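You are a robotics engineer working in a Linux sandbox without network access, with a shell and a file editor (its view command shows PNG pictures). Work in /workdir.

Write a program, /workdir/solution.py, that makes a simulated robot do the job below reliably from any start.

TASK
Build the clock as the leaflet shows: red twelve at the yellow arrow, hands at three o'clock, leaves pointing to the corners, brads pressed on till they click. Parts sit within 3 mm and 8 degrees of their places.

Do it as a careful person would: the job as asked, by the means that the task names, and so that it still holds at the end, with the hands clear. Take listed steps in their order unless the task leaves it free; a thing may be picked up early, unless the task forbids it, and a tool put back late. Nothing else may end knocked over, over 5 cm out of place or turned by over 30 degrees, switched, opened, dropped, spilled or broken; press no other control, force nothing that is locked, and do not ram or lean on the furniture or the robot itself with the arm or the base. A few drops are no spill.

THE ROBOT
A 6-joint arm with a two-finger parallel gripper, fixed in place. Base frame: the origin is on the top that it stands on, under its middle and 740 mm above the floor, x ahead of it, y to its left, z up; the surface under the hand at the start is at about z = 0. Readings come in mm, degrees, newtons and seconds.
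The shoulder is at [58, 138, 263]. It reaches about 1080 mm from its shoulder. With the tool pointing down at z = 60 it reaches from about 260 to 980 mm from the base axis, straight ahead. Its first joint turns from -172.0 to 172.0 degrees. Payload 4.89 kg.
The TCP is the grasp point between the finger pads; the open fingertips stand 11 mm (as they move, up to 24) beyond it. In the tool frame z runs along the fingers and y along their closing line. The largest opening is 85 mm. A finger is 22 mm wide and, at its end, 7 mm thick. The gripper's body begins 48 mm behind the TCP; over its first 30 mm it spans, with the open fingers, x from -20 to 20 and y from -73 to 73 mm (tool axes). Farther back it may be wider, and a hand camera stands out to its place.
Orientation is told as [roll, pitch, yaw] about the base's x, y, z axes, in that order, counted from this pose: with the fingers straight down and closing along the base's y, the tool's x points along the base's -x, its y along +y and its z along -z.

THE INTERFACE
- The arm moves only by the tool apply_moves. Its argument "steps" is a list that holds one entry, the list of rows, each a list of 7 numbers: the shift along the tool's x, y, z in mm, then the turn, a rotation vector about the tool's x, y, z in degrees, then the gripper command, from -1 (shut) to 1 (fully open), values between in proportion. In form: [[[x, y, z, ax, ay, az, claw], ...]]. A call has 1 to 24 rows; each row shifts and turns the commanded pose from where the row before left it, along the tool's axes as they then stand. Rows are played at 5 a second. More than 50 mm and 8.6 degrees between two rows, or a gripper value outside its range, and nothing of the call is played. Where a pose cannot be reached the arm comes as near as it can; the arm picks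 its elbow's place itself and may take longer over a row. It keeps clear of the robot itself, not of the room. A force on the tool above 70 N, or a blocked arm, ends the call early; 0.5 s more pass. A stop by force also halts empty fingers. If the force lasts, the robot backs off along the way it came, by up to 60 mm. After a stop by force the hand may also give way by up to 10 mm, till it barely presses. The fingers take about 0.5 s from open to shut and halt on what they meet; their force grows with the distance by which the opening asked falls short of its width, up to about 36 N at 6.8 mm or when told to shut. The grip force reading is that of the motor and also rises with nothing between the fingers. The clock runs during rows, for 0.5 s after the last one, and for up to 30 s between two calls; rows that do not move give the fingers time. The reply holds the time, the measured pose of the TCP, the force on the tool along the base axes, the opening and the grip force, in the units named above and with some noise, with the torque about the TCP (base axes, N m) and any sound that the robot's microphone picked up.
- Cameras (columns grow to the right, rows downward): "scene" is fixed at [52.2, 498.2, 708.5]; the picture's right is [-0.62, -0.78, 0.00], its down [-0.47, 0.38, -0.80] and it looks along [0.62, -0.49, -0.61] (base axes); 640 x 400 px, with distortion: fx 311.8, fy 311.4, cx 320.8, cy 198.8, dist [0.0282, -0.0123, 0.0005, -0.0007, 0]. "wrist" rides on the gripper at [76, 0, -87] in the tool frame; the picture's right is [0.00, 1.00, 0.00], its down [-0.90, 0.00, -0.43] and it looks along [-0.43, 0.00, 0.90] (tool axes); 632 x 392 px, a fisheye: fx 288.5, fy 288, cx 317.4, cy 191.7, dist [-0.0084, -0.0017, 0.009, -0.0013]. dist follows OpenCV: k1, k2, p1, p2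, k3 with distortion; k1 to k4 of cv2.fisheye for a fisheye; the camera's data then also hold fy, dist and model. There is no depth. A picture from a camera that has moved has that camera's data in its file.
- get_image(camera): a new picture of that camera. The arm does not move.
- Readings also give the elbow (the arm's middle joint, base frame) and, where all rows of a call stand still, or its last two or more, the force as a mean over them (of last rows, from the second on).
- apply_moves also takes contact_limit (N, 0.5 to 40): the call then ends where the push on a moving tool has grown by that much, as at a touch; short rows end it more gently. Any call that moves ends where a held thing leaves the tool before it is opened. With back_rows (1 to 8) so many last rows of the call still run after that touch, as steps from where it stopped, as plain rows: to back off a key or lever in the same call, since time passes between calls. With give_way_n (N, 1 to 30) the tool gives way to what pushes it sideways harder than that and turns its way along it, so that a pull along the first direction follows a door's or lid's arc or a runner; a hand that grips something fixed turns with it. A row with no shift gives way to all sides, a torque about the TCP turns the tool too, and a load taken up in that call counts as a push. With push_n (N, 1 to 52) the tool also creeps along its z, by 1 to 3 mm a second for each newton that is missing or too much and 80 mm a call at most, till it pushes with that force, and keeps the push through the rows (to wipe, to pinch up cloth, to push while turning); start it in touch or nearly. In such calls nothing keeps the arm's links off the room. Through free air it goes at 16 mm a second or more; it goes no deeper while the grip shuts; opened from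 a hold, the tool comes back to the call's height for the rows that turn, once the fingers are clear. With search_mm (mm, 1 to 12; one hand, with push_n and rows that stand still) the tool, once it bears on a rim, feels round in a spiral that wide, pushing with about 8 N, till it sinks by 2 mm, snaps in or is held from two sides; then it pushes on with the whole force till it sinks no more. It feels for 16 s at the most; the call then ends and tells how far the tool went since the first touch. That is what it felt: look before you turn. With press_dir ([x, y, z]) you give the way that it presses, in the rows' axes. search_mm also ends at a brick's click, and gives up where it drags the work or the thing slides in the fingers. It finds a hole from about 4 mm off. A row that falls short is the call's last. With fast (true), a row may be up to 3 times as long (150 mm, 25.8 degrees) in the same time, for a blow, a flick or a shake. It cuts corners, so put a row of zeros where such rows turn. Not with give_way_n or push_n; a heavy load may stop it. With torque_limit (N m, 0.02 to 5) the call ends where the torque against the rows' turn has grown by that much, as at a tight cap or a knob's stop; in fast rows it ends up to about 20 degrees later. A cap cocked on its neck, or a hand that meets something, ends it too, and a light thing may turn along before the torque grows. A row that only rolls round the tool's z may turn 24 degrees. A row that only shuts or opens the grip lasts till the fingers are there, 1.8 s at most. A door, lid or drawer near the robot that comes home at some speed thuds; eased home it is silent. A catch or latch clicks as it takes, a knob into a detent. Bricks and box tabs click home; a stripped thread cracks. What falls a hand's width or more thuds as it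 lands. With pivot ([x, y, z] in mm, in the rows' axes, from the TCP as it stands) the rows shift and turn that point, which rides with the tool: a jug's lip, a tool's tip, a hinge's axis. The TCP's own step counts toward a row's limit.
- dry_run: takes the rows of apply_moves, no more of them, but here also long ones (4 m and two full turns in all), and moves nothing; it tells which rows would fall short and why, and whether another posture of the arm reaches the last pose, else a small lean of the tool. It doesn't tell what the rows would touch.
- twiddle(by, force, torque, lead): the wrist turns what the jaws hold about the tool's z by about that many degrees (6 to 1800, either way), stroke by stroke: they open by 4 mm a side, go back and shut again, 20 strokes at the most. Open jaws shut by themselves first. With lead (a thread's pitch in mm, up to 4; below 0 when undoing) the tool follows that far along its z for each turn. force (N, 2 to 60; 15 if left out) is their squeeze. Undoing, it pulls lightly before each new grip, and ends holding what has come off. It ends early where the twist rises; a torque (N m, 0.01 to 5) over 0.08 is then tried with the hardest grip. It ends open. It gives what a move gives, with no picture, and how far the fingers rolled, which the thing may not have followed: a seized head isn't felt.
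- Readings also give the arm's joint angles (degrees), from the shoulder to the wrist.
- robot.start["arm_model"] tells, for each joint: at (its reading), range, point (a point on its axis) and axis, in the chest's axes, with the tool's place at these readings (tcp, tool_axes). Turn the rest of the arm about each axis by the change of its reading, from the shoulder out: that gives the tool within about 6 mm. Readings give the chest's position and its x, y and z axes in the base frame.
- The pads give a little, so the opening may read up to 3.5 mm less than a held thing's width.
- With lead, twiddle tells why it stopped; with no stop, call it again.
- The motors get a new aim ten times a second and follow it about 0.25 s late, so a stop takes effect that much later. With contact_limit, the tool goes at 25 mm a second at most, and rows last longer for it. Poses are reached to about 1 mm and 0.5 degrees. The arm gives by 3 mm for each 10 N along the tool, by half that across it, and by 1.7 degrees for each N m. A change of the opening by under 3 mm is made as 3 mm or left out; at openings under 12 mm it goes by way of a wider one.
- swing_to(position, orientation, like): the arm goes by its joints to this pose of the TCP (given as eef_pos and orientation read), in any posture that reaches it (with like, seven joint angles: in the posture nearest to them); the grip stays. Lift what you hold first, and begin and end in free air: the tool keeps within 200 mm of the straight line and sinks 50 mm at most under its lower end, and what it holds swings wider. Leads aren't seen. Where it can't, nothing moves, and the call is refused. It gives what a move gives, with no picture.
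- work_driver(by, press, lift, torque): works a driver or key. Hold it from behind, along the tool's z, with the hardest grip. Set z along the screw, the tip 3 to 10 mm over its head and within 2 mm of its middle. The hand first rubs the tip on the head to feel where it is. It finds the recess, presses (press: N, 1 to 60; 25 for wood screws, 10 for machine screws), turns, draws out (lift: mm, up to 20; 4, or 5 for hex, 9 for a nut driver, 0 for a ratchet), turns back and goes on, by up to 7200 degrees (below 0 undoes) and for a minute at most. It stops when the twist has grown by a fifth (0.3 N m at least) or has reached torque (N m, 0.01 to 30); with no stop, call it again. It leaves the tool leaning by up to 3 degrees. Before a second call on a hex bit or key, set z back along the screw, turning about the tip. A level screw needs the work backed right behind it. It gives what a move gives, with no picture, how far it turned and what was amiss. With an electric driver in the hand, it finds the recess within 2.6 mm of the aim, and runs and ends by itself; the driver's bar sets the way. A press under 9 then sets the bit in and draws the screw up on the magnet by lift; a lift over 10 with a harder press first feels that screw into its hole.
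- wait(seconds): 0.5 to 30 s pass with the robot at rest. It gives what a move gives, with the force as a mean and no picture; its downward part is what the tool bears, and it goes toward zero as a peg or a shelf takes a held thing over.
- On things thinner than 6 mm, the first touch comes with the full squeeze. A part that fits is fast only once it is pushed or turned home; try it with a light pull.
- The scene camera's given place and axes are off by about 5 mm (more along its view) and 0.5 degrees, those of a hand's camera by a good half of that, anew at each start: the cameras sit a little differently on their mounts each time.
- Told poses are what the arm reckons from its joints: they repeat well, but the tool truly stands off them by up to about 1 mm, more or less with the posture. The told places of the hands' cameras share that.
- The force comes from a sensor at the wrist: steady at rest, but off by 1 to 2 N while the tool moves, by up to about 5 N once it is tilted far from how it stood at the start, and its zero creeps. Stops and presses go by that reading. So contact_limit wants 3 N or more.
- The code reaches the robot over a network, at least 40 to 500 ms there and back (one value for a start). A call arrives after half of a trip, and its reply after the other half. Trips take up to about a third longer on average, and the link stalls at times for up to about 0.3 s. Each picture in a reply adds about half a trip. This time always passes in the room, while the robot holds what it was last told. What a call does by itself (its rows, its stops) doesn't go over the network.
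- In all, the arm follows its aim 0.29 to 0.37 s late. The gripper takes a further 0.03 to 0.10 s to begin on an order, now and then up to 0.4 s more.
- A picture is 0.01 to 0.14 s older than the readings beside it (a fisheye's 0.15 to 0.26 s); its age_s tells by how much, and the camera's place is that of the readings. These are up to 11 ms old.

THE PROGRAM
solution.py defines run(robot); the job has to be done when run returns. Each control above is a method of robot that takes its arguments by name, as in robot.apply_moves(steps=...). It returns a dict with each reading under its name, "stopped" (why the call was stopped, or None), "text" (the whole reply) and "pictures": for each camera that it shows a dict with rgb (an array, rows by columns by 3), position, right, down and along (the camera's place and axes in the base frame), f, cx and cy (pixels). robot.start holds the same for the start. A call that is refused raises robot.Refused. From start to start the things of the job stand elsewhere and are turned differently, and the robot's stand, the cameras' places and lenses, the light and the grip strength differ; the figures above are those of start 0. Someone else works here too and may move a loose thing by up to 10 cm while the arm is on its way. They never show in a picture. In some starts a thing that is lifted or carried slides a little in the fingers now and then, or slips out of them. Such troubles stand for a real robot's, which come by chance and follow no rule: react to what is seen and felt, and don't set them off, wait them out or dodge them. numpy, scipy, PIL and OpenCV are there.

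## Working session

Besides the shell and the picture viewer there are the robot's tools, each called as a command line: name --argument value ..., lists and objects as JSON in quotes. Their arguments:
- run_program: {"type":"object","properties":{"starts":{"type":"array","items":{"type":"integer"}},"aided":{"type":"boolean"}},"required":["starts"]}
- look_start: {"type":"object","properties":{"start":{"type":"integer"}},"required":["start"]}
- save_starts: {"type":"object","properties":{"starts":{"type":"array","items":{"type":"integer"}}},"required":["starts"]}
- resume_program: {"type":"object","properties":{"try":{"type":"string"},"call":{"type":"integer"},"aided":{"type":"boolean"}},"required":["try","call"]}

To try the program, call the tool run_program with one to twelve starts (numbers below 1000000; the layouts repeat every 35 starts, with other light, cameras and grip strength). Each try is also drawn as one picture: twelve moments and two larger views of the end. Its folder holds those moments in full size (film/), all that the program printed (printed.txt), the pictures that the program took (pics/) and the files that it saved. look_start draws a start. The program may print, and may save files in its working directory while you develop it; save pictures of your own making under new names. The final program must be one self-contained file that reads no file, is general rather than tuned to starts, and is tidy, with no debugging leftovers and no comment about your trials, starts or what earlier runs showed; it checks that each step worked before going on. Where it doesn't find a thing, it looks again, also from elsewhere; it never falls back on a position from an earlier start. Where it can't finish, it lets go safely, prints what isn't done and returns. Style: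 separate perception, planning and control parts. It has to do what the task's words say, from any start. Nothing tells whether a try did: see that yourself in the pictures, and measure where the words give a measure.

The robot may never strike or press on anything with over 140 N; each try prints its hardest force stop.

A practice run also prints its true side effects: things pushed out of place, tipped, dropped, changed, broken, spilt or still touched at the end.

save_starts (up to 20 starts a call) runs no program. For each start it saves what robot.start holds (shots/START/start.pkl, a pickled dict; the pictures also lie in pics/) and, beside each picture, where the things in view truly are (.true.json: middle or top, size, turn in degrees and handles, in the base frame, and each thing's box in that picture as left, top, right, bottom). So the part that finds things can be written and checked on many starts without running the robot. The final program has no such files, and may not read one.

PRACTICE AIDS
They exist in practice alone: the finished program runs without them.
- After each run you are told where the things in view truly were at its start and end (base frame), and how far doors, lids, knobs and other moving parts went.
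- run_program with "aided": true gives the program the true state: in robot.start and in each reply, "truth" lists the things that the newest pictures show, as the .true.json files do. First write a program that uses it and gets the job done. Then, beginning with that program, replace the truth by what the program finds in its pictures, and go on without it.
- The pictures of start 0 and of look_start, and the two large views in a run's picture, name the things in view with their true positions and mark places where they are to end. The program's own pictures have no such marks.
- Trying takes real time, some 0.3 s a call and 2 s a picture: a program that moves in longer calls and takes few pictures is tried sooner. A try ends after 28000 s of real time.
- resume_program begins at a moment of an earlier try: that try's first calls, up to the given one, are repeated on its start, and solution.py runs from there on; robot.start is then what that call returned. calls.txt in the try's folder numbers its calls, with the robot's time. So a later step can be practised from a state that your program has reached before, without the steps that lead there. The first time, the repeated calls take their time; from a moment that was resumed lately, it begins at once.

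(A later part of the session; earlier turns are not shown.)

```bash
cd /workdir && wc -l src/*.py && cat src/k_arm.py
```

```text
   223 src/a_geometry.py
    43 src/b_hand.py
   221 src/c_parts.py
   405 src/d_sight.py
   417 src/e_scene.py
    71 src/g_kinematics.py
   220 src/h_space.py
   290 src/i_grasps.py
   104 src/k_arm.py
   151 src/m_scout.py
   391 src/n_builder.py
    11 src/z_run.py
  2547 total
# ======================================================================================
# Control: moving the arm and the jaws.
# ======================================================================================

class Arm:
    """Plays lists of tool poses on the robot and keeps its latest readings."""

    ROWS_PER_CALL = 24
    STEP, TURN = 44.0, 7.6
    GRAIN = np.array([1, 1, 1, 0.5, 0.5, 0.5])    # the arm moves by whole multiples of these

    def __init__(self, robot):
        self.robot = robot
        self.reply, self.clicks = robot.start, 0
        self.claw = float(np.clip(2 * robot.start["opening"] / WIDEST - 1, -1, 1))

    @property
    def tool(self):
        rotation = Rotation.from_euler("xyz", self.reply["orientation"], degrees=True)
        return pose(self.reply["eef_pos"], rotation.as_matrix() @ TOOL_DOWN)

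    @property
    def opening(self):
        return self.reply["opening"]

    @property
    def force(self):
        return np.array(self.reply["force"])

    def holds(self, width):
        """Whether the jaws press on something that is at least this wide."""
        return self.opening > width and self.reply["finger_force"] > 1.5

    @property
    def stopped(self):
        return bool(self.reply["stopped"]) or any("out of reach" in key for key in self.reply)

    def row(self, start, goal):
        change = np.hstack([apply(invert(start), goal[:3, 3]), turn_between(start, goal)])
        return (change / self.GRAIN).round() * self.GRAIN

    def rows(self, poses, step):
        """The rows that lead from the present pose through these, each within the limits."""
        rows, start = [], self.tool
        last = start
        for goal in poses:
            count = int(max(distance(start, goal) / step,
                            np.linalg.norm(turn_between(start, goal)) / self.TURN)) + 1
            for k in range(1, count + 1):
                row = self.row(last, blend(start, goal, k / count))
                rows.append([*row.tolist(), self.claw])
                last = last @ nudged(np.eye(4), row)
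            start = goal
        return rows

    def still(self, count):
        return [[0.0] * 6 + [self.claw]] * count

    def play(self, rows, **options):
        """Plays the rows; False if the robot stopped on the way."""
        for k in range(0, len(rows), self.ROWS_PER_CALL):
            self.reply = self.robot.apply_moves(steps=[rows[k:k + self.ROWS_PER_CALL]], **options)
            self.clicks += any(sound in str(self.reply.get("heard")) for sound in ("snap", "click"))
            if self.stopped:
                return False
        return True

    def can_follow(self, poses):
        """Whether the robot itself finds all of these poses in reach, one after the other."""
        poses = poses[::-(len(poses) // self.ROWS_PER_CALL + 1)][::-1]
        rows = [[*self.row(a, b).tolist(), self.claw] for a, b in zip([self.tool, *poses], poses)]
        return "would fall short" not in self.robot.dry_run(steps=[rows])

    def move(self, poses, step=STEP, rest=2, **options):
        return self.play(self.rows(poses, step) + self.still(rest), **options)

    def reach(self, goal, step=STEP, **options):
        """Moves straight to the goal, and then by what is still amiss."""
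        for _ in range(3):
            if not self.move([goal], step, 1, **options):
                return False
            if (np.abs(apply(invert(self.tool), goal[:3, 3])) < 0.6).all():
                break
        return True

    def lift(self, height):
        return self.move([shifted(self.tool, height * Z)], 12, 0)

    def feel_to(self, goal, step=2.5, force=4):
        """Moves slowly to the goal; True if the tool touches something on the way."""
        return not self.move([goal], step, 0, contact_limit=force)

    def press(self, force):
        """Pushes straight down with this force."""
        down = self.tool[:3, :3].T @ -Z
        self.play(self.still(6), push_n=force, press_dir=down.tolist())

    def set_opening(self, opening):
        self.claw = float(np.clip(2 * opening / WIDEST - 1, -1, 1))
        return self.play(self.still(4))

    def picture(self, camera):
        reply = self.robot.get_image(camera="wrist")
        return View(camera, reply["pictures"]["wrist"], self.tool, self.opening)
```

```bash
cd /workdir && cat src/n_builder.py
```

```text
# ======================================================================================
# The job: taking each part to its seat, and checking it there.
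# ======================================================================================

class Hold:
    """A part in the jaws: the tool's pose in its frame, its width there, and the opening under
    which the jaws can no longer have it as they took it."""

    def __init__(self, part, grasp, width, least):
        self.part, self.grasp, self.width, self.least = part, grasp, width, least


class Builder:
    """Builds the clock seat by seat; what goes wrong in a step is looked at and tried again."""

    TRIES = 16
    ASIDES = (0, 0, 1.8, -1.8, 3.4, -3.4)
    PUSHES, PRESSES = (4, 7, 10, 10, 10), (15, 28, 40, 52)
    BACK = pose(-GraspPlanner.APPROACH * Z)

    def __init__(self, scout):
        self.scout, self.arm, self.scene = scout, scout.arm, scout.scene
        self.grasps, self.hold = GraspPlanner(scout.planner), None

    def vacant(self):
        return [seat for seat in SEATS if all(part.seat is not seat for part in self.scene.parts)]

    def build(self):
        """Fills the seats in order, then puts right whatever the last look finds amiss."""
        for _ in range(5):
            for seat in self.vacant():
                self.fill(seat)
            amiss = self.audit()
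            if not amiss:
                return
            self.put_right(amiss[0])
        raise Trouble(f"the {amiss[0].kind.name} does not sit as it should")

    def withdraw(self):
        """Sets down what the jaws may still hold, and takes the hand up and clear."""
        arm = self.arm
        if self.hold is not None:
            with contextlib.suppress(Trouble):
                self.set_down(self.hold)
        arm.lift(max(0, 120 - arm.tool[2, 3]))
        arm.set_opening(WIDEST)

    def fill(self, seat):
        """Puts a part into the seat, trying again in other ways if that doesn't work."""
        for _ in range(self.TRIES):
            part = self.scout.find(seat)
            if part is None:
                raise Trouble(f"no loose {seat.kind.name} is to be found")
            try:
                if self.put_in(part, seat):
                    part.seat = seat
                    return
            except Trouble as trouble:
                part.troubles += 1
                print(f"{seat.name}: {trouble}")
        raise Trouble(f"the {seat.name} could not be put in place")

    def put_in(self, part, seat):
        """Takes the part to its seat, or a step toward that; True once it sits there."""
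        scene, clicks = self.scene, self.arm.clicks
        if not scene.sits(part, seat):
            transfer = self.plan(part, seat) if len(part.failed) < 3 else None
            if transfer is None:
                self.rearrange(part)
                return False
            self.assemble(self.take(part, transfer), seat, transfer)
        self.confirm(part, seat)
        for _ in range(2):
            if (scene.is_home(part, seat) and abs(scene.askew(part, seat)) > 4.5
                    and self.turn_round(part, seat)):
                self.confirm(part, seat)
        if part.kind is BRAD and scene.sits(part, seat) and self.arm.clicks == clicks:
            self.snap(part)
        return scene.sits(part, seat)

    def plan(self, part, seat):
        """The move into the seat; a sprig that can't go in as it belongs goes in turned at first."""
        space = map_of(self.scene, part)
        goals = (Assembling(seat, self.scene.plaque, swing)
                 for swing in (0, FREE_SWING)[:1 + (part.kind is SPRIG)])
        return first(transfer for goal in goals for transfer in self.grasps.transfers(part, goal, space))

    # ---- taking, carrying and setting down --------------------------------------------

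    def grip(self, part, transfer):
        """Measures a part once more from close by, and shuts the jaws on it."""
        arm, scene, width = self.arm, self.scene, transfer.width
        space, planned = map_of(scene), part.pose @ transfer.grasp
        note("take", part.kind.name, part.pose[:3, 3], part.tilt, "w", width, transfer.gap, "tilt", angle(planned[:3, 2], -Z), angle((transfer.goal @ transfer.grasp)[:3, 2], -Z), "tip", apply(transfer.grasp, fingertip(width) * Z), "short", transfer.short)
        self.scout.set_opening(width + 2 * transfer.gap, space)
        if not self.scout.travel(planned @ self.BACK, space):
            part.failed.append(planned)
            raise Trouble("the hand found no way to the part")
        part.doubted = not (scene.measure(part, self.scout.picture()) or part.doubted)
        if part.doubted:
            self.scout.review(part)
            raise Trouble("the part does not seem to lie as it did")
        tool = part.pose @ transfer.grasp
        note("measured", tool[:3, 3] - planned[:3, 3], turn_between(planned, tool), truth(part.kind, part.pose))
        arrived = arm.reach(tool, 5, contact_limit=4) or distance(arm.tool, tool) < 1.5
        grasp = transfer.grasp @ pose(apply(invert(tool), arm.tool[:3, 3]) * (1, 0, 1))
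        asked = part.kind.squeezed(width)
        narrowest = asked - 1 if part.kind.is_soft else width - 6
        gripped = arrived and arm.set_opening(asked) and arm.holds(narrowest) and arm.opening < width + 2
        note("grip", arm.opening, arm.reply["finger_force"], apply(invert(tool), arm.tool[:3, 3]))
        if not gripped:
            part.failed.append(planned)
            self.let_go(width if arrived else arm.opening - 2 * GraspPlanner.RELEASE_GAP)
            self.scout.review(part)
            raise Trouble("the jaws did not close on the part as planned")
        self.hold = Hold(part, grasp, width, arm.opening - 4.5)
        return self.hold

    def take(self, part, transfer):
        """Grips a part and lifts it clear."""
        hold, corners = self.grip(part, transfer), apply(part.pose, part.kind.corners)
        self.arm.lift(10 + max(0, map_of(self.scene, part).at(corners, 3).max() - corners[:, 2].min()))
        part.close_views = []
        self.check(hold)
        return hold

    def check(self, hold):
        """If the part has left the jaws, looks for it."""
        if not self.arm.holds(hold.least):
            self.scene.parts.remove(hold.part)
            self.hold = None
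            self.scout.search_near(self.arm.tool[:3, 3])
            raise Trouble("the part has slipped out of the fingers")

    def carry(self, hold, goal, space):
        """Takes the held part to a pose; False if there is no way."""
        load = apply(invert(hold.grasp), hold.part.kind.corners)
        arrived = self.scout.travel(goal @ hold.grasp, space, 9, load)
        self.check(hold)
        return arrived

    def let_go(self, width):
        self.hold = None
        self.arm.set_opening(width + 2 * GraspPlanner.RELEASE_GAP)
        self.arm.move([self.arm.tool @ self.BACK], 12)

    def set_down(self, hold, transfer=None):
        """Sets the held part down on a free spot, and looks how it has come to lie."""
        arm, part, space = self.arm, hold.part, map_of(self.scene, hold.part)
        others = (other for goal in self.grasps.resting_places(part, self.scene.mat, space)
                  for other in self.grasps.deliveries(hold.grasp, hold.width, goal, space))
        for transfer in itertools.chain(filter(None, [transfer]), others):
            if self.carry(hold, shifted(transfer.goal, (transfer.short + 16) * Z), space):
                arm.feel_to(shifted(arm.tool, -(16 if transfer.short else 19) * Z))
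                break
        else:
            arm.feel_to(shifted(arm.tool, -arm.tool[2, 3] * Z), 4)
        part.pose, part.failed = arm.tool @ invert(hold.grasp), []
        note("set down", part.pose[:3, 3], part.tilt)
        self.let_go(hold.width)
        self.scout.review(part)

    def rearrange(self, part):
        """Gets a part that can't go straight to its seat to lie better: sets it down elsewhere,
        more nearly upright, or clears its neighbours away, or else pushes one of them aside."""
        crowd = sorted((other for other in self.scene.parts if other.seat is None
                        and other.covers(part.middle, part.kind.radius + 25)),
                       key=lambda other: distance(other.pose, part.pose))
        for move in (self.lay_better, self.shove):
            for other in crowd:
                if move(other):
                    return
        part.failed = []
        self.scout.review(part)
        raise Trouble("there is no way to grip the part")

    def lay_better(self, part):
        """Moves a part to a free spot of the mat; False if there is no grasp for that."""
        space = map_of(self.scene, part)
        transfer = len(part.failed) < 5 and first(
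            transfer for goal in self.grasps.resting_places(part, self.scene.mat, space)
            for transfer in self.grasps.transfers(part, goal, space))
        if transfer:
            self.set_down(self.take(part, transfer), transfer)
        return bool(transfer)

    def shove(self, part):
        """Pushes a part to a handier spot with the shut fingertips; False if there is no room."""
        arm, space = self.arm, map_of(self.scene)
        for start, end in itertools.islice(self.grasps.shoves(part, space, map_of(self.scene, part)), 4):
            self.scout.set_opening(0, space)
            if self.scout.travel(start @ self.BACK, space) and arm.reach(start, 5, contact_limit=4):
                arm.feel_to(end, 4)
                note("shove", start[:3, 3], end[:3, 3], arm.tool[:3, 3])
                way = unit((end - start)[:3, 3])
                part.pose = shifted(part.pose, max(0, GraspPlanner.SHOVE - distance(arm.tool, end)) * way)
                part.failed = []
                arm.move([shifted(arm.tool, -4 * way), shifted(arm.tool, 30 * Z - 4 * way)], 12)
                self.scout.review(part)
                return True
        return False

    # ---- seating -----------------------------------------------------------------------

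    def assemble(self, hold, seat, transfer):
        """Brings the held part into its seat and lets go, or else sets it down."""
        scene, part = self.scene, hold.part
        home = invert(scene.plaque) @ transfer.goal
        for attempt, aside in enumerate(self.ASIDES):
            home = self.line_up(hold, seat, home, attempt > 0)
            if home is None:
                break
            tool = scene.plaque @ home @ hold.grasp
            engaged = self.lower(hold, seat, shifted(tool, aside * unit(tool[:3, 0] * (1, 1, 0))))
            if engaged or not self.arm.holds(hold.least):
                part.pose = scene.plaque @ home
                return self.let_go(hold.width)
            self.arm.lift(8)
        self.set_down(hold)
        raise Trouble("the part did not go into its seat")

    def line_up(self, hold, seat, home, wary):
        """The pose on the plaque to which the held part can now be lowered, or None.

        A sprig goes in about as it has come to lie in the jaws, since the fingers have little room."""
        scene = self.scene
        for _ in range(3):
            if not self.hover(hold, seat, home, wary):
                break
            if hold.part.kind is not SPRIG:
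                return home
            askew = turn_between(scene.plaque @ seat.pose, self.arm.tool @ invert(hold.grasp))[2]
            goal = Assembling(seat, scene.plaque, 90, askew * (abs(askew) > 8))
            transfer = first(self.grasps.deliveries(hold.grasp, hold.width, goal, map_of(scene, hold.part)))
            if transfer is None:
                break
            home = invert(scene.plaque) @ transfer.goal
            note("line up", askew, turn_between(seat.pose, home)[2], transfer.short)
            if abs(turn_between(seat.pose, home)[2] - askew) < 10:
                return home
        return None

    def hover(self, hold, seat, home, wary):
        """Brings the held part over its seat, and measures both; False if that doesn't work.

        The first look is from above all posts, in case the plaque has been moved, and the plaque
        is measured only from where the camera looks down on it."""
        scene, kind = self.scene, hold.part.kind
        low, looking_down = seat.entry + 10, 115 - apply(home @ hold.grasp, CAMERA_PLACE)[2]
        arriving = distance(self.arm.tool, scene.plaque @ home @ hold.grasp) > low + 10
        high = max(low, looking_down, (62 - seat.pose[2, 3]) * arriving)
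        for height in [high, low] if high > low + 8 else [low]:
            for _ in range(3):
                if not self.carry(hold, shifted(scene.plaque @ home, height * Z), map_of(scene, hold.part)):
                    return False
                view = self.scout.picture()
                held = apply(view.tool @ invert(hold.grasp), kind.solid)
                if height < looking_down - 20 or scene.follow_plaque([view], [held]):
                    break
                self.scout.find_plaque_again()
            else:
                return False
        note("before", truth(kind, view.tool @ invert(hold.grasp), view.tool))
        grasp = scene.in_hand(kind, view, hold.grasp, hold.width, wary)
        hold.grasp = hold.grasp if grasp is None else grasp
        note("after ", truth(kind, view.tool @ invert(hold.grasp), view.tool))
        return grasp is not None

    def lower(self, hold, seat, tool):
        """Lowers the tool nearly to this pose, as the fingers allow; True if the part engages.

        A part that touches on the way is pushed harder as long as it gets on; a soft one only once
        it has entered. A stem that lands beside its hole tells how far down it reaches."""
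        arm, kind = self.arm, hold.part.kind
        low = max(1.6, self.grasps.shortfalls(tool[None], hold.width, map_of(self.scene, hold.part))[0])
        arm.reach(shifted(tool, (seat.entry + 4) * Z), 5, contact_limit=4)
        note("above", (arm.tool - tool)[:2, 3])
        height = np.inf
        for force in self.PUSHES:
            touched = arm.feel_to(shifted(arm.tool, (tool[2, 3] + low - arm.tool[2, 3]) * Z), force=force)
            before, height = height, arm.tool[2, 3] - tool[2, 3]
            note("height", height, low, arm.force)
            at_rim = touched and abs(height - seat.entry - 0.4) < 2.7
            if height < max(low + 2, seat.entry / 2) or at_rim and (kind.is_soft or height > before - 0.4):
                break
        if kind.has_stem and at_rim:
            hold.grasp = shifted(hold.grasp, (height - seat.entry + 0.4) * Z)
        return height < np.clip(low + 2, seat.entry - 7, seat.entry - 2.5)

    def confirm(self, part, seat):
        """Measures a part that should be in its seat; if it isn't there, looks for it."""
        scene, scout = self.scene, self.scout
        views = [scout.picture()]
        scene.follow_plaque(views, [part.solid])
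        seen = scene.on_seat(part, seat, views)
        if seen.quality < SURE or not scene.sits(seen, seat):
            views = scout.look_round(part.middle, 135 + part.kind.radius / 2)
            scene.follow_plaque(views, [part.solid])
            seen = scene.on_seat(part, seat, views)
        note("seated", truth(part.kind, seen.pose), truth(part.kind, scene.plaque @ seat.pose))
        if seen.quality < LIKELY:
            scout.review(part)
            raise Trouble("the part is not in its seat")
        part.pose, part.close_views, part.failed = seen.pose, views, []

    def snap(self, brad):
        """Presses a brad with the shut fingertips, harder and harder, until it clicks."""
        arm, space, clicks = self.arm, map_of(self.scene), self.arm.clicks
        top = np.array([*brad.pose[:2, 3], brad.solid[..., 2].max()])
        self.scout.set_opening(0, space)
        for swing in (0, 45, -45, 90, -90):
            tool = tool_pose(top + fingertip(0) * Z, yaw_of(arm.tool) + swing)
            if self.grasps.workable(tool[None], space, 0)[0] and self.scout.travel(shifted(tool, 10 * Z), space, 5):
                arm.feel_to(shifted(tool, -3 * Z))
                for force in self.PRESSES:
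                    if arm.clicks == clicks:
                        arm.press(force)
                        note("press", force, arm.tool[2, 3] - tool[2, 3])
                arm.lift(30)
                break
        if arm.clicks == clicks:
            raise Trouble("the brad did not click")

    # ---- the last look -----------------------------------------------------------------

    def audit(self):
        """Looks at the parts that later work may have disturbed; gives those that sit badly."""
        scene, amiss = self.scene, []
        for seats in AUDITS:
            middle = np.mean([(scene.plaque @ seat.pose)[:3, 3] for seat in seats], axis=0)
            views = self.scout.look_round(middle, 165)
            scene.follow_plaque(views)
            for part in [part for part in scene.parts if part.seat in seats]:
                seen = scene.on_seat(part, part.seat, views)
                note("audit", part.seat.name, truth(part.kind, seen.pose))
                if seen.quality > LIKELY and scene.sits(seen, part.seat):
                    part.pose = seen.pose
                else:
                    amiss.append(part)
        return amiss

    def put_right(self, part):
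        """Turns a clock hand to its hour, or marks a flower or sprig to be seated anew."""
        if part.kind in (HOUR_HAND, MINUTE_HAND):
            part.pose = self.scene.on_seat(part, part.seat, self.scout.look_round(part.middle, 150)).pose
            self.turn_round(part, part.seat)
        elif part.kind.has_stem:
            part.seat = None
            self.scout.review(part)

    def turn_round(self, part, seat):
        """Turns a part in its seat the way that it has to point; False if that can't be done."""
        if part.kind is SPRIG:
            return self.turn_sprig(part, seat)
        return part.kind is not RING and self.turn_hand(part, seat)

    def turn_sprig(self, sprig, seat):
        """Takes a sprig by its hub and turns it in its eyelet."""
        scene, space = self.scene, map_of(self.scene, sprig)
        transfer = first(self.grasps.transfers(sprig, Turning(seat, scene.plaque), space))
        if transfer is None:
            return False
        hold = self.grip(sprig, transfer)
        askew, raised = scene.askew(sprig, seat), shifted(self.arm.tool, max(1, transfer.short) * Z)
        arc = turns_about(sprig.pose[:3, 3], np.linspace(0, -askew, 2 + int(abs(askew) / 6)))
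        self.arm.move(arc @ raised, 4, contact_limit=6)
        note("turned sprig", askew, transfer.short, self.arm.reply["force"])
        sprig.pose = self.arm.tool @ invert(hold.grasp)
        self.let_go(hold.width)
        return True

    def turn_hand(self, hand, seat):
        """Takes the blade of a clock hand between the fingertips and swings it to its hour."""
        arm, space = self.arm, map_of(self.scene, hand)
        home, askew = self.scene.plaque @ seat.pose, self.scene.askew(hand, seat)
        along = max(26, hand.kind.corners[:, 1].max() - 15)
        for side in (0, 180):
            grasp = pose((0, along, fingertip(8) - 1), turn(Z, 90 + side) @ TOOL_DOWN)
            arc = home @ spins(np.linspace(askew, 0, 2 + int(abs(askew) / 6))) @ grasp
            self.scout.set_opening(24, space)
            if self.grasps.workable(arc, space, 24).all() and self.scout.travel(arc[0] @ self.BACK, space):
                if arm.reach(arc[0], 5, contact_limit=4):
                    arm.set_opening(15)
                    arm.move(arc, 4, contact_limit=6)
                    arm.reach(arc[-1])
                    arm.set_opening(4)
                    note("turned", askew, arm.opening, apply(invert(arc[-1]), arm.tool[:3, 3]))
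                hand.pose = home
                self.let_go(14)
                return True
        return False
```

```bash
cd /workdir && cat src/i_grasps.py src/z_run.py
```

```text
# ======================================================================================
# Planning: how to take a part so that it can be put where it belongs.
# ======================================================================================

def surface_points(triangles, spacing=1.5):
    count = int(np.linalg.norm(triangles - np.roll(triangles, 1, axis=1), axis=2).max() / spacing) + 2
    a, b = np.triu_indices(count + 1)
    shares = np.stack([a, b - a, count - b], axis=1) / count
    points = (shares @ triangles).reshape(-1, 3)
    return points[np.unique((points / spacing).round(), axis=0, return_index=True)[1]]


def stem_hidden(kind, tools):
    """For tool poses in a part's frame, whether the part hides its own stem from the camera."""
    triangles = kind.shape.triangles
    return kind.has_stem & hidden_behind(triangles[triangles[..., 2].min(axis=1) > -1], -8 * Z,
                                         placed_by(tools, CAMERA_PLACE[None])[:, 0])


def twelve_hidden(kind, tools):
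    """For tool poses in a part's frame, whether it is the ring with its twelve far from the camera."""
    return (kind is RING) & (np.sum((TWELVE - tools[:, :3, 3]) * tools[:, :3, 0], axis=1) < 25)


def bearing_cost(lines, across, depth, aside):
    """What it costs that pads which reach this deep cover only so much of the lines.

    They have to reach past a line, in the direction across it, or a round part is squeezed out."""
    cost, past = abs(aside) / 4 + 0.15 * max(0, 4 - depth), 2.6 * np.abs(across)
    for line in lines:
        length = 0.5 * len(line)
        covered = 0.5 * np.sum((line[:, 2] + past[2] < depth - 0.3)
                               & (np.abs(line[:, 0] - aside) + past[0] < 11))
        if covered < min(3.9, 0.6 * length) or depth > len(lines[0]) / 4 + 5:
            return np.inf
        cost += 0.5 * max(0, min(0.85 * length, 9) - covered)
    return cost


@functools.lru_cache(None)
def grasps_of(kind):
    """Every way to hold a part: tool poses in the part's frame, their widths and their costs."""
    surface = surface_points(kind.solid)
    poses, widths, costs = [], [], []
    for handle in kind.handles:
        centre, sides = pose(np.concatenate(handle.lines).mean(axis=0)), handle.sides
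        tip = fingertip(handle.width * (0.75 if kind.is_soft else 1))
        for pitch, flip in itertools.product(np.arange(-180, 180, 6.0), (0, 180)[:1 + bool(handle.offset)]):
            level = centre @ pose(rotation=turn(Y, pitch) @ turn(Z, flip) @ TOOL_DOWN)
            lines = [apply(invert(level), line) for line in handle.lines]
            tools = sides @ level @ pose((5 - tip) * Z)
            blind = 1.8 * (stem_hidden(kind, tools) | twelve_hidden(kind, tools))
            in_the_way = []
            for side in sides[:1] if kind.is_round else sides:
                points = apply(invert(side @ level), surface)
                out = np.abs(points[:, 1]) - handle.width / 2
                in_the_way.append(points[(out > (2 if kind.is_soft and handle.offset else 0.7)) & (out < 14)])
            for depth, aside in itertools.product(np.arange(-1.5, 12.1, 1.0), (0, -4, 4, -7.5, 7.5)):
                cost = handle.awkward + bearing_cost(lines, level[0, :3], depth, aside)
                if np.isfinite(cost):
                    free = np.resize([not np.any((np.abs(points[:, 0] - aside) < 11.8)
                                                 & (points[:, 2] < depth + 1.2))
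                                      for points in in_the_way], len(sides))
                    poses.append(sides[free] @ level @ pose((aside, 0, depth - tip)))
                    widths += [handle.width] * free.sum()
                    costs.append(cost + blind[free])
    return np.concatenate(poses).astype(np.float32), np.array(widths), np.concatenate(costs)


class Transfer:
    """A planned move of a part: the grasp in its frame, the jaws' width and the gap a side as they
    come, the part's pose at the goal, and how far above that the fingertips let it come."""

    def __init__(self, grasp, width, gap, goal, short):
        self.grasp, self.width, self.gap, self.goal, self.short = grasp, width, gap, goal, short


class Assembling:
    """The goal of putting a part into its seat, at best turned by askew from how it belongs, and
    at most by the swing from that."""

    def __init__(self, seat, plaque, swing=0, askew=0):
        self.placed, self.kind = plaque @ seat.pose, seat.kind
        self.most_short = seat.entry - min(0.4 * seat.entry, 7)
        turns = askew + np.arange(-swing, swing + 1, 15)
        turns = np.arange(-165, 181, 15) if seat.any_turn else turns[np.abs(turns) <= FREE_SWING]
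        self.turns = turns_about(self.placed[:3, 3], turns)
        self.costs = np.abs(turns - askew) / 30 * (not seat.any_turn)

    def aim(self, grasps):
        """For each grasp, the part's pose at the goal and what the tool's tilt there costs."""
        goals = np.tile(self.placed, (len(grasps), 1, 1))
        if self.kind is BOBBIN:
            goals[grasps[:, 2, 2] > 0] = self.placed @ pose(2 * BOBBIN.middle, turn(X, 180))
        return goals, tilt_costs(goals @ grasps)

    def turn_costs(self, goals):
        return self.costs


class Turning(Assembling):
    """The goal of turning a part round in its seat, held at the seat's axis."""

    def aim(self, grasps):
        goals, costs = super().aim(grasps)
        off_axis = np.abs(np.sum(grasps[:, :3, 1] * grasps[:, :3, 3], axis=1))
        return goals, np.where(off_axis < 1, costs, np.inf)


class Resting:
    """The goal of setting a part down on a free spot, as nearly upright as it can lie.

    sides are the level directions from which a leaning hand can take it up again."""

    most_short = 7.0

    def __init__(self, kind, spot, sides):
        self.kind, self.spot, self.sides = kind, spot, sides
        self.turns = turns_about(spot, range(0, 360, 15))

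    def aim(self, grasps):
        pitches = np.arange(-60, 61, 6.0)
        tools = np.array([turn(Y, pitch) @ TOOL_DOWN for pitch in pitches])
        rotations = tools @ grasps[:, None, :3, :3].transpose(0, 1, 3, 2)
        ups = rotations[..., 2, :]
        amiss = np.abs(angle(np.abs(ups) if self.kind is BOBBIN else ups, Z) - self.kind.lying_tilt)
        if self.kind is SPRIG:
            amiss += 40 * np.maximum(0, -ups[..., 1])
        costs = (pitches / 40) ** 2 + np.minimum(amiss, 90) / 5 + amiss / 50
        goals = np.tile(np.eye(4), (len(grasps), 1, 1))
        goals[:, :3, :3] = rotations[np.arange(len(grasps)), costs.argmin(axis=1)]
        goals[:, :3, 3] = self.spot - goals[:, :3, :3] @ self.kind.middle
        goals[:, 2, 3] = self.spot[2] - np.min(goals[:, 2, :3] @ self.kind.corners.T, axis=1)
        return goals, costs.min(axis=1)

    def turn_costs(self, goals):
        """What it costs that a lying part's top points to a side from which it can't be taken."""
        tops = (self.turns @ goals[:, None])[..., :3, 2] * (1, 1, 0)
        facing = np.max(unit(tops) @ self.sides.T, axis=-1, initial=0)
        return 4 * (facing < 0.98) * (np.linalg.norm(tops, axis=-1) > 0.5)


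def tilt_costs(tools):
    tilts, rolls = angle(tools[:, :3, 2], -Z), np.degrees(np.arcsin(np.abs(tools[:, 2, 1])))
    return np.where((tilts < 64) & (rolls < 30), (tilts / 32) ** 2 + (rolls / 12) ** 2, np.inf)


class GraspPlanner:
    """Searches the grasps of a part for the best one that works at both ends of its move."""

    APPROACH = 32.0
    RELEASE_GAP = 3.5
    SHOVE = 36.0
    # Gap a side, room round and room under the fingertips, and the cost of making do with that.
    ROOMS = ((5.5, 3, 1.8, 0), (5.5, 2, 0.9, 0.5), (4, 1, 0.9, 1.3), (2.5, 1, 0.4, 2.5))

    def __init__(self, planner):
        self.planner = planner

    def workable(self, tools, space, opening):
        """Which poses the arm can come to along the fingers, and leave straight upward."""
        good = np.ones(len(tools), bool)
        for back, up in ((0, 0), (self.APPROACH, 0), (0, 30)):
            if good.any():
                there = tools[good] @ pose(-back * Z)
                there[:, 2, 3] += up
                good[good] = self.planner.arm_clear(there, space, opening)
        return good

    def rate_takes(self, tools, width, space):
        """The gap with which the fingertips fit round a part in each pose, and its cost."""
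        gaps, costs = np.zeros(len(tools)), np.full(len(tools), np.inf)
        todo = np.flatnonzero(space.clearance(tools, pad_points(width, 2.5)[::7], 0) > 0)
        for gap, margin, above, cost in self.ROOMS:
            fits = space.clearance(tools[todo], pad_points(width, gap), margin) > above
            gaps[todo[fits]], costs[todo[fits]] = gap, cost
            todo = todo[~fits]
        return gaps, costs

    def shortfalls(self, tools, width, space):
        """How far above each pose the tool has to stay for its fingertips to open freely."""
        points = pad_points(width, self.RELEASE_GAP)
        tips = points[points[:, 2] > points[:, 2].max() - 8]
        return np.maximum(0, 0.8 - space.clearance(tools, tips, 2))

    def transfers(self, part, goal, space):
        """Yields the transfers that work, about the best first, shunning grasps like failed ones."""
        grasps, widths, costs = grasps_of(part.kind)
        costs = costs + tilt_costs(part.pose @ grasps)
        for tool in part.failed:
            costs = costs + 3 * (np.einsum("nij,ij->n", (part.pose @ grasps)[:, :3, :3], tool[:3, :3]) > 2.8)
        index = np.flatnonzero(np.isfinite(costs))
        goals, goal_costs = goal.aim(grasps[index])
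        keep = np.isfinite(goal_costs)
        index, goals, costs = index[keep], goals[keep], (costs[index] + goal_costs)[keep]
        grasps, widths, gaps = grasps[index].astype(float), widths[index], np.zeros(len(index))
        for width in set(widths):
            gaps[widths == width], extra = self.rate_takes(part.pose @ grasps[widths == width],
                                                           width, space)
            costs[widths == width] += extra
        order = np.argsort(costs)[:np.isfinite(costs).sum()]
        for chunk in np.array_split(order, len(order) // 400 + 1):
            takes = part.pose @ grasps[chunk]
            shorts, totals = self.rate_leaves(goal, goals[chunk], grasps[chunk], widths[chunk], space)
            totals += (costs[chunk] + self.twist_costs(takes))[:, None]
            ranked = np.argsort(totals.min(axis=1))[:np.isfinite(totals.min(axis=1)).sum()]
            for batch in np.array_split(ranked, len(ranked) // 60 + 1):
                opening = np.max((widths + 2 * gaps)[chunk[batch]], initial=0)
                for k in batch[self.workable(takes[batch], space, opening)]:
                    n = chunk[k]
                    yield from self.best_leave(goal.turns @ goals[n], grasps[n], widths[n], gaps[n],
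                                               shorts[k], totals[k], space)

    def deliveries(self, grasp, width, goal, space):
        """Yields the transfer, if there is one, that brings a part in the jaws to the goal."""
        goals = goal.aim(grasp[None])[0]
        shorts, costs = self.rate_leaves(goal, goals, grasp[None], np.array([width]), space)
        yield from self.best_leave(goal.turns @ goals[0], grasp, width, 0, shorts[0], costs[0], space)

    def rate_leaves(self, goal, goals, grasps, widths, space):
        """For each grasp and each turn of the goal, the shortfall there and the cost."""
        leaves = goal.turns @ (goals @ grasps)[:, None]
        shorts = np.zeros(leaves.shape[:2])
        for width in set(widths):
            shorts[widths == width] = self.shortfalls(leaves[widths == width].reshape(-1, 4, 4), width,
                                                      space).reshape(-1, leaves.shape[1])
        costs = self.twist_costs(leaves) + goal.turn_costs(goals) + 0.25 * shorts
        return shorts, np.where(shorts < goal.most_short, costs, np.inf)

    def best_leave(self, goals, grasp, width, gap, shorts, costs, space):
        """A list with the transfer to the cheapest of these goals that works, or an empty one."""
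        options = np.argsort(costs)[:np.isfinite(costs).sum()]
        tools = goals[options] @ grasp
        tools[:, 2, 3] += shorts[options]
        return [Transfer(grasp, width, gap, goals[k], shorts[k])
                for k in options[self.workable(tools, space, width + 2 * self.RELEASE_GAP)][:1]]

    def twist_costs(self, tools):
        """The cost of turning the last joint from the middle of its range, steep near its ends."""
        twists = np.abs(self.planner.kinematics.twists(tools))
        return (twists / 200) ** 2 + np.maximum(0, twists - 148) / 4

    def spot_costs(self, spots, part, space):
        """How cramped and how unhandy for the arm these spots on the mat's level are for a part."""
        room = sum(0.5 * (space.at(spots, round(part.kind.radius) + extra) < spots[:, 2] + 1)
                   for extra in range(6, 70, 12))
        reach = np.linalg.norm((spots - self.planner.kinematics.points[0])[:, :2], axis=1)
        return ((reach - 540) / 190) ** 2 - room, room > 0

    def open_sides(self, spot, space):
        """The level directions from which a leaning hand comes at a spot with room to spare."""
        sides = spins(range(0, 360, 15))[:, :3, 0]
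        tools = np.array([tool_pose(spot + 30 * (Z + side), heading(side), -Z - side) for side in sides])
        good = self.workable(tools, space, 55) & (self.twist_costs(tools) < 1)
        return sides[good & np.roll(good, 1) & np.roll(good, -1)]

    def resting_places(self, part, mat, space):
        """Yields a few goals on free spots of the mat: roomy, handy for the arm, near the part."""
        grid = np.array(list(itertools.product(range(-400, 401, 16), range(-150, 151, 15), [0])))
        spots = apply(mat, grid[(np.abs(grid[:, :2]) + part.kind.radius + 10 < MAT_HALF).all(axis=1)])
        costs, free = self.spot_costs(spots, part, space)
        costs = np.where(free, costs + np.linalg.norm(spots - part.middle, axis=1) / 300, np.inf)
        for _ in range(3):
            spot = spots[costs.argmin()]
            if np.isfinite(costs.min()):
                yield Resting(part.kind, spot, self.open_sides(spot, space))
            costs[np.linalg.norm(spots - spot, axis=1) < 70] = np.inf

    def shoves(self, part, space, space_without):
        """Yields the tool's first and last pose for pushing a part aside with the shut fingertips."""
        corners = apply(part.pose, part.kind.corners)
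        foot = np.array([*part.middle[:2], corners[:, 2].min()])
        ways = spins(range(0, 360, 15))[:, :3, 0]
        costs = self.spot_costs(foot + self.SHOVE * ways + MAT_TOP * Z, part, space_without)[0]
        for way in ways[np.argsort(costs)]:
            steps = np.linspace(0.2, 1, 9)[:, None] * self.SHOVE * way
            if (space_without.at(corners + steps[:, None]) > corners[:, 2] + 2).any():
                continue
            aside, rear = np.cross(Z, way), np.min((corners - foot) @ way)
            for lean, side, back in itertools.product((0 * way, way, aside, -aside, -way),
                                                      (90, -90, 0, 180), (11, 18, 26)):
                start = tool_pose(foot + (rear - back) * way, heading(way) + side,
                                  0.4 * lean - Z) @ pose(-fingertip(0) * Z)
                path = np.array([shifted(start, step) for step in np.linspace(0, steps[-1] + back * way, 12)])
                lack = 1.5 - min(space.clearance(path[:1], pad_points(0), 2)[0],
                                 space_without.clearance(path, pad_points(0), 2).min())
                path[:, 2, 3] += lack
                if lack < max(7, np.ptp(corners[:, 2]) - 12) and self.workable(path[[0, -1]], space_without, 0).all():
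                    yield path[0], path[-1]
                    break
def run(robot):
    scout = Scout(Arm(robot), Planner(Kinematics(robot.start)), Scene())
    builder = Builder(scout)
    try:
        scout.find_workplace()
        builder.build()
        print("The clock is built.")
    except (Trouble, robot.Refused) as trouble:
        left = ", ".join(seat.name for seat in builder.vacant()) or "nothing"
        print(f"Not finished: {trouble}. Still to be put in place: {left}.")
    builder.withdraw()
```

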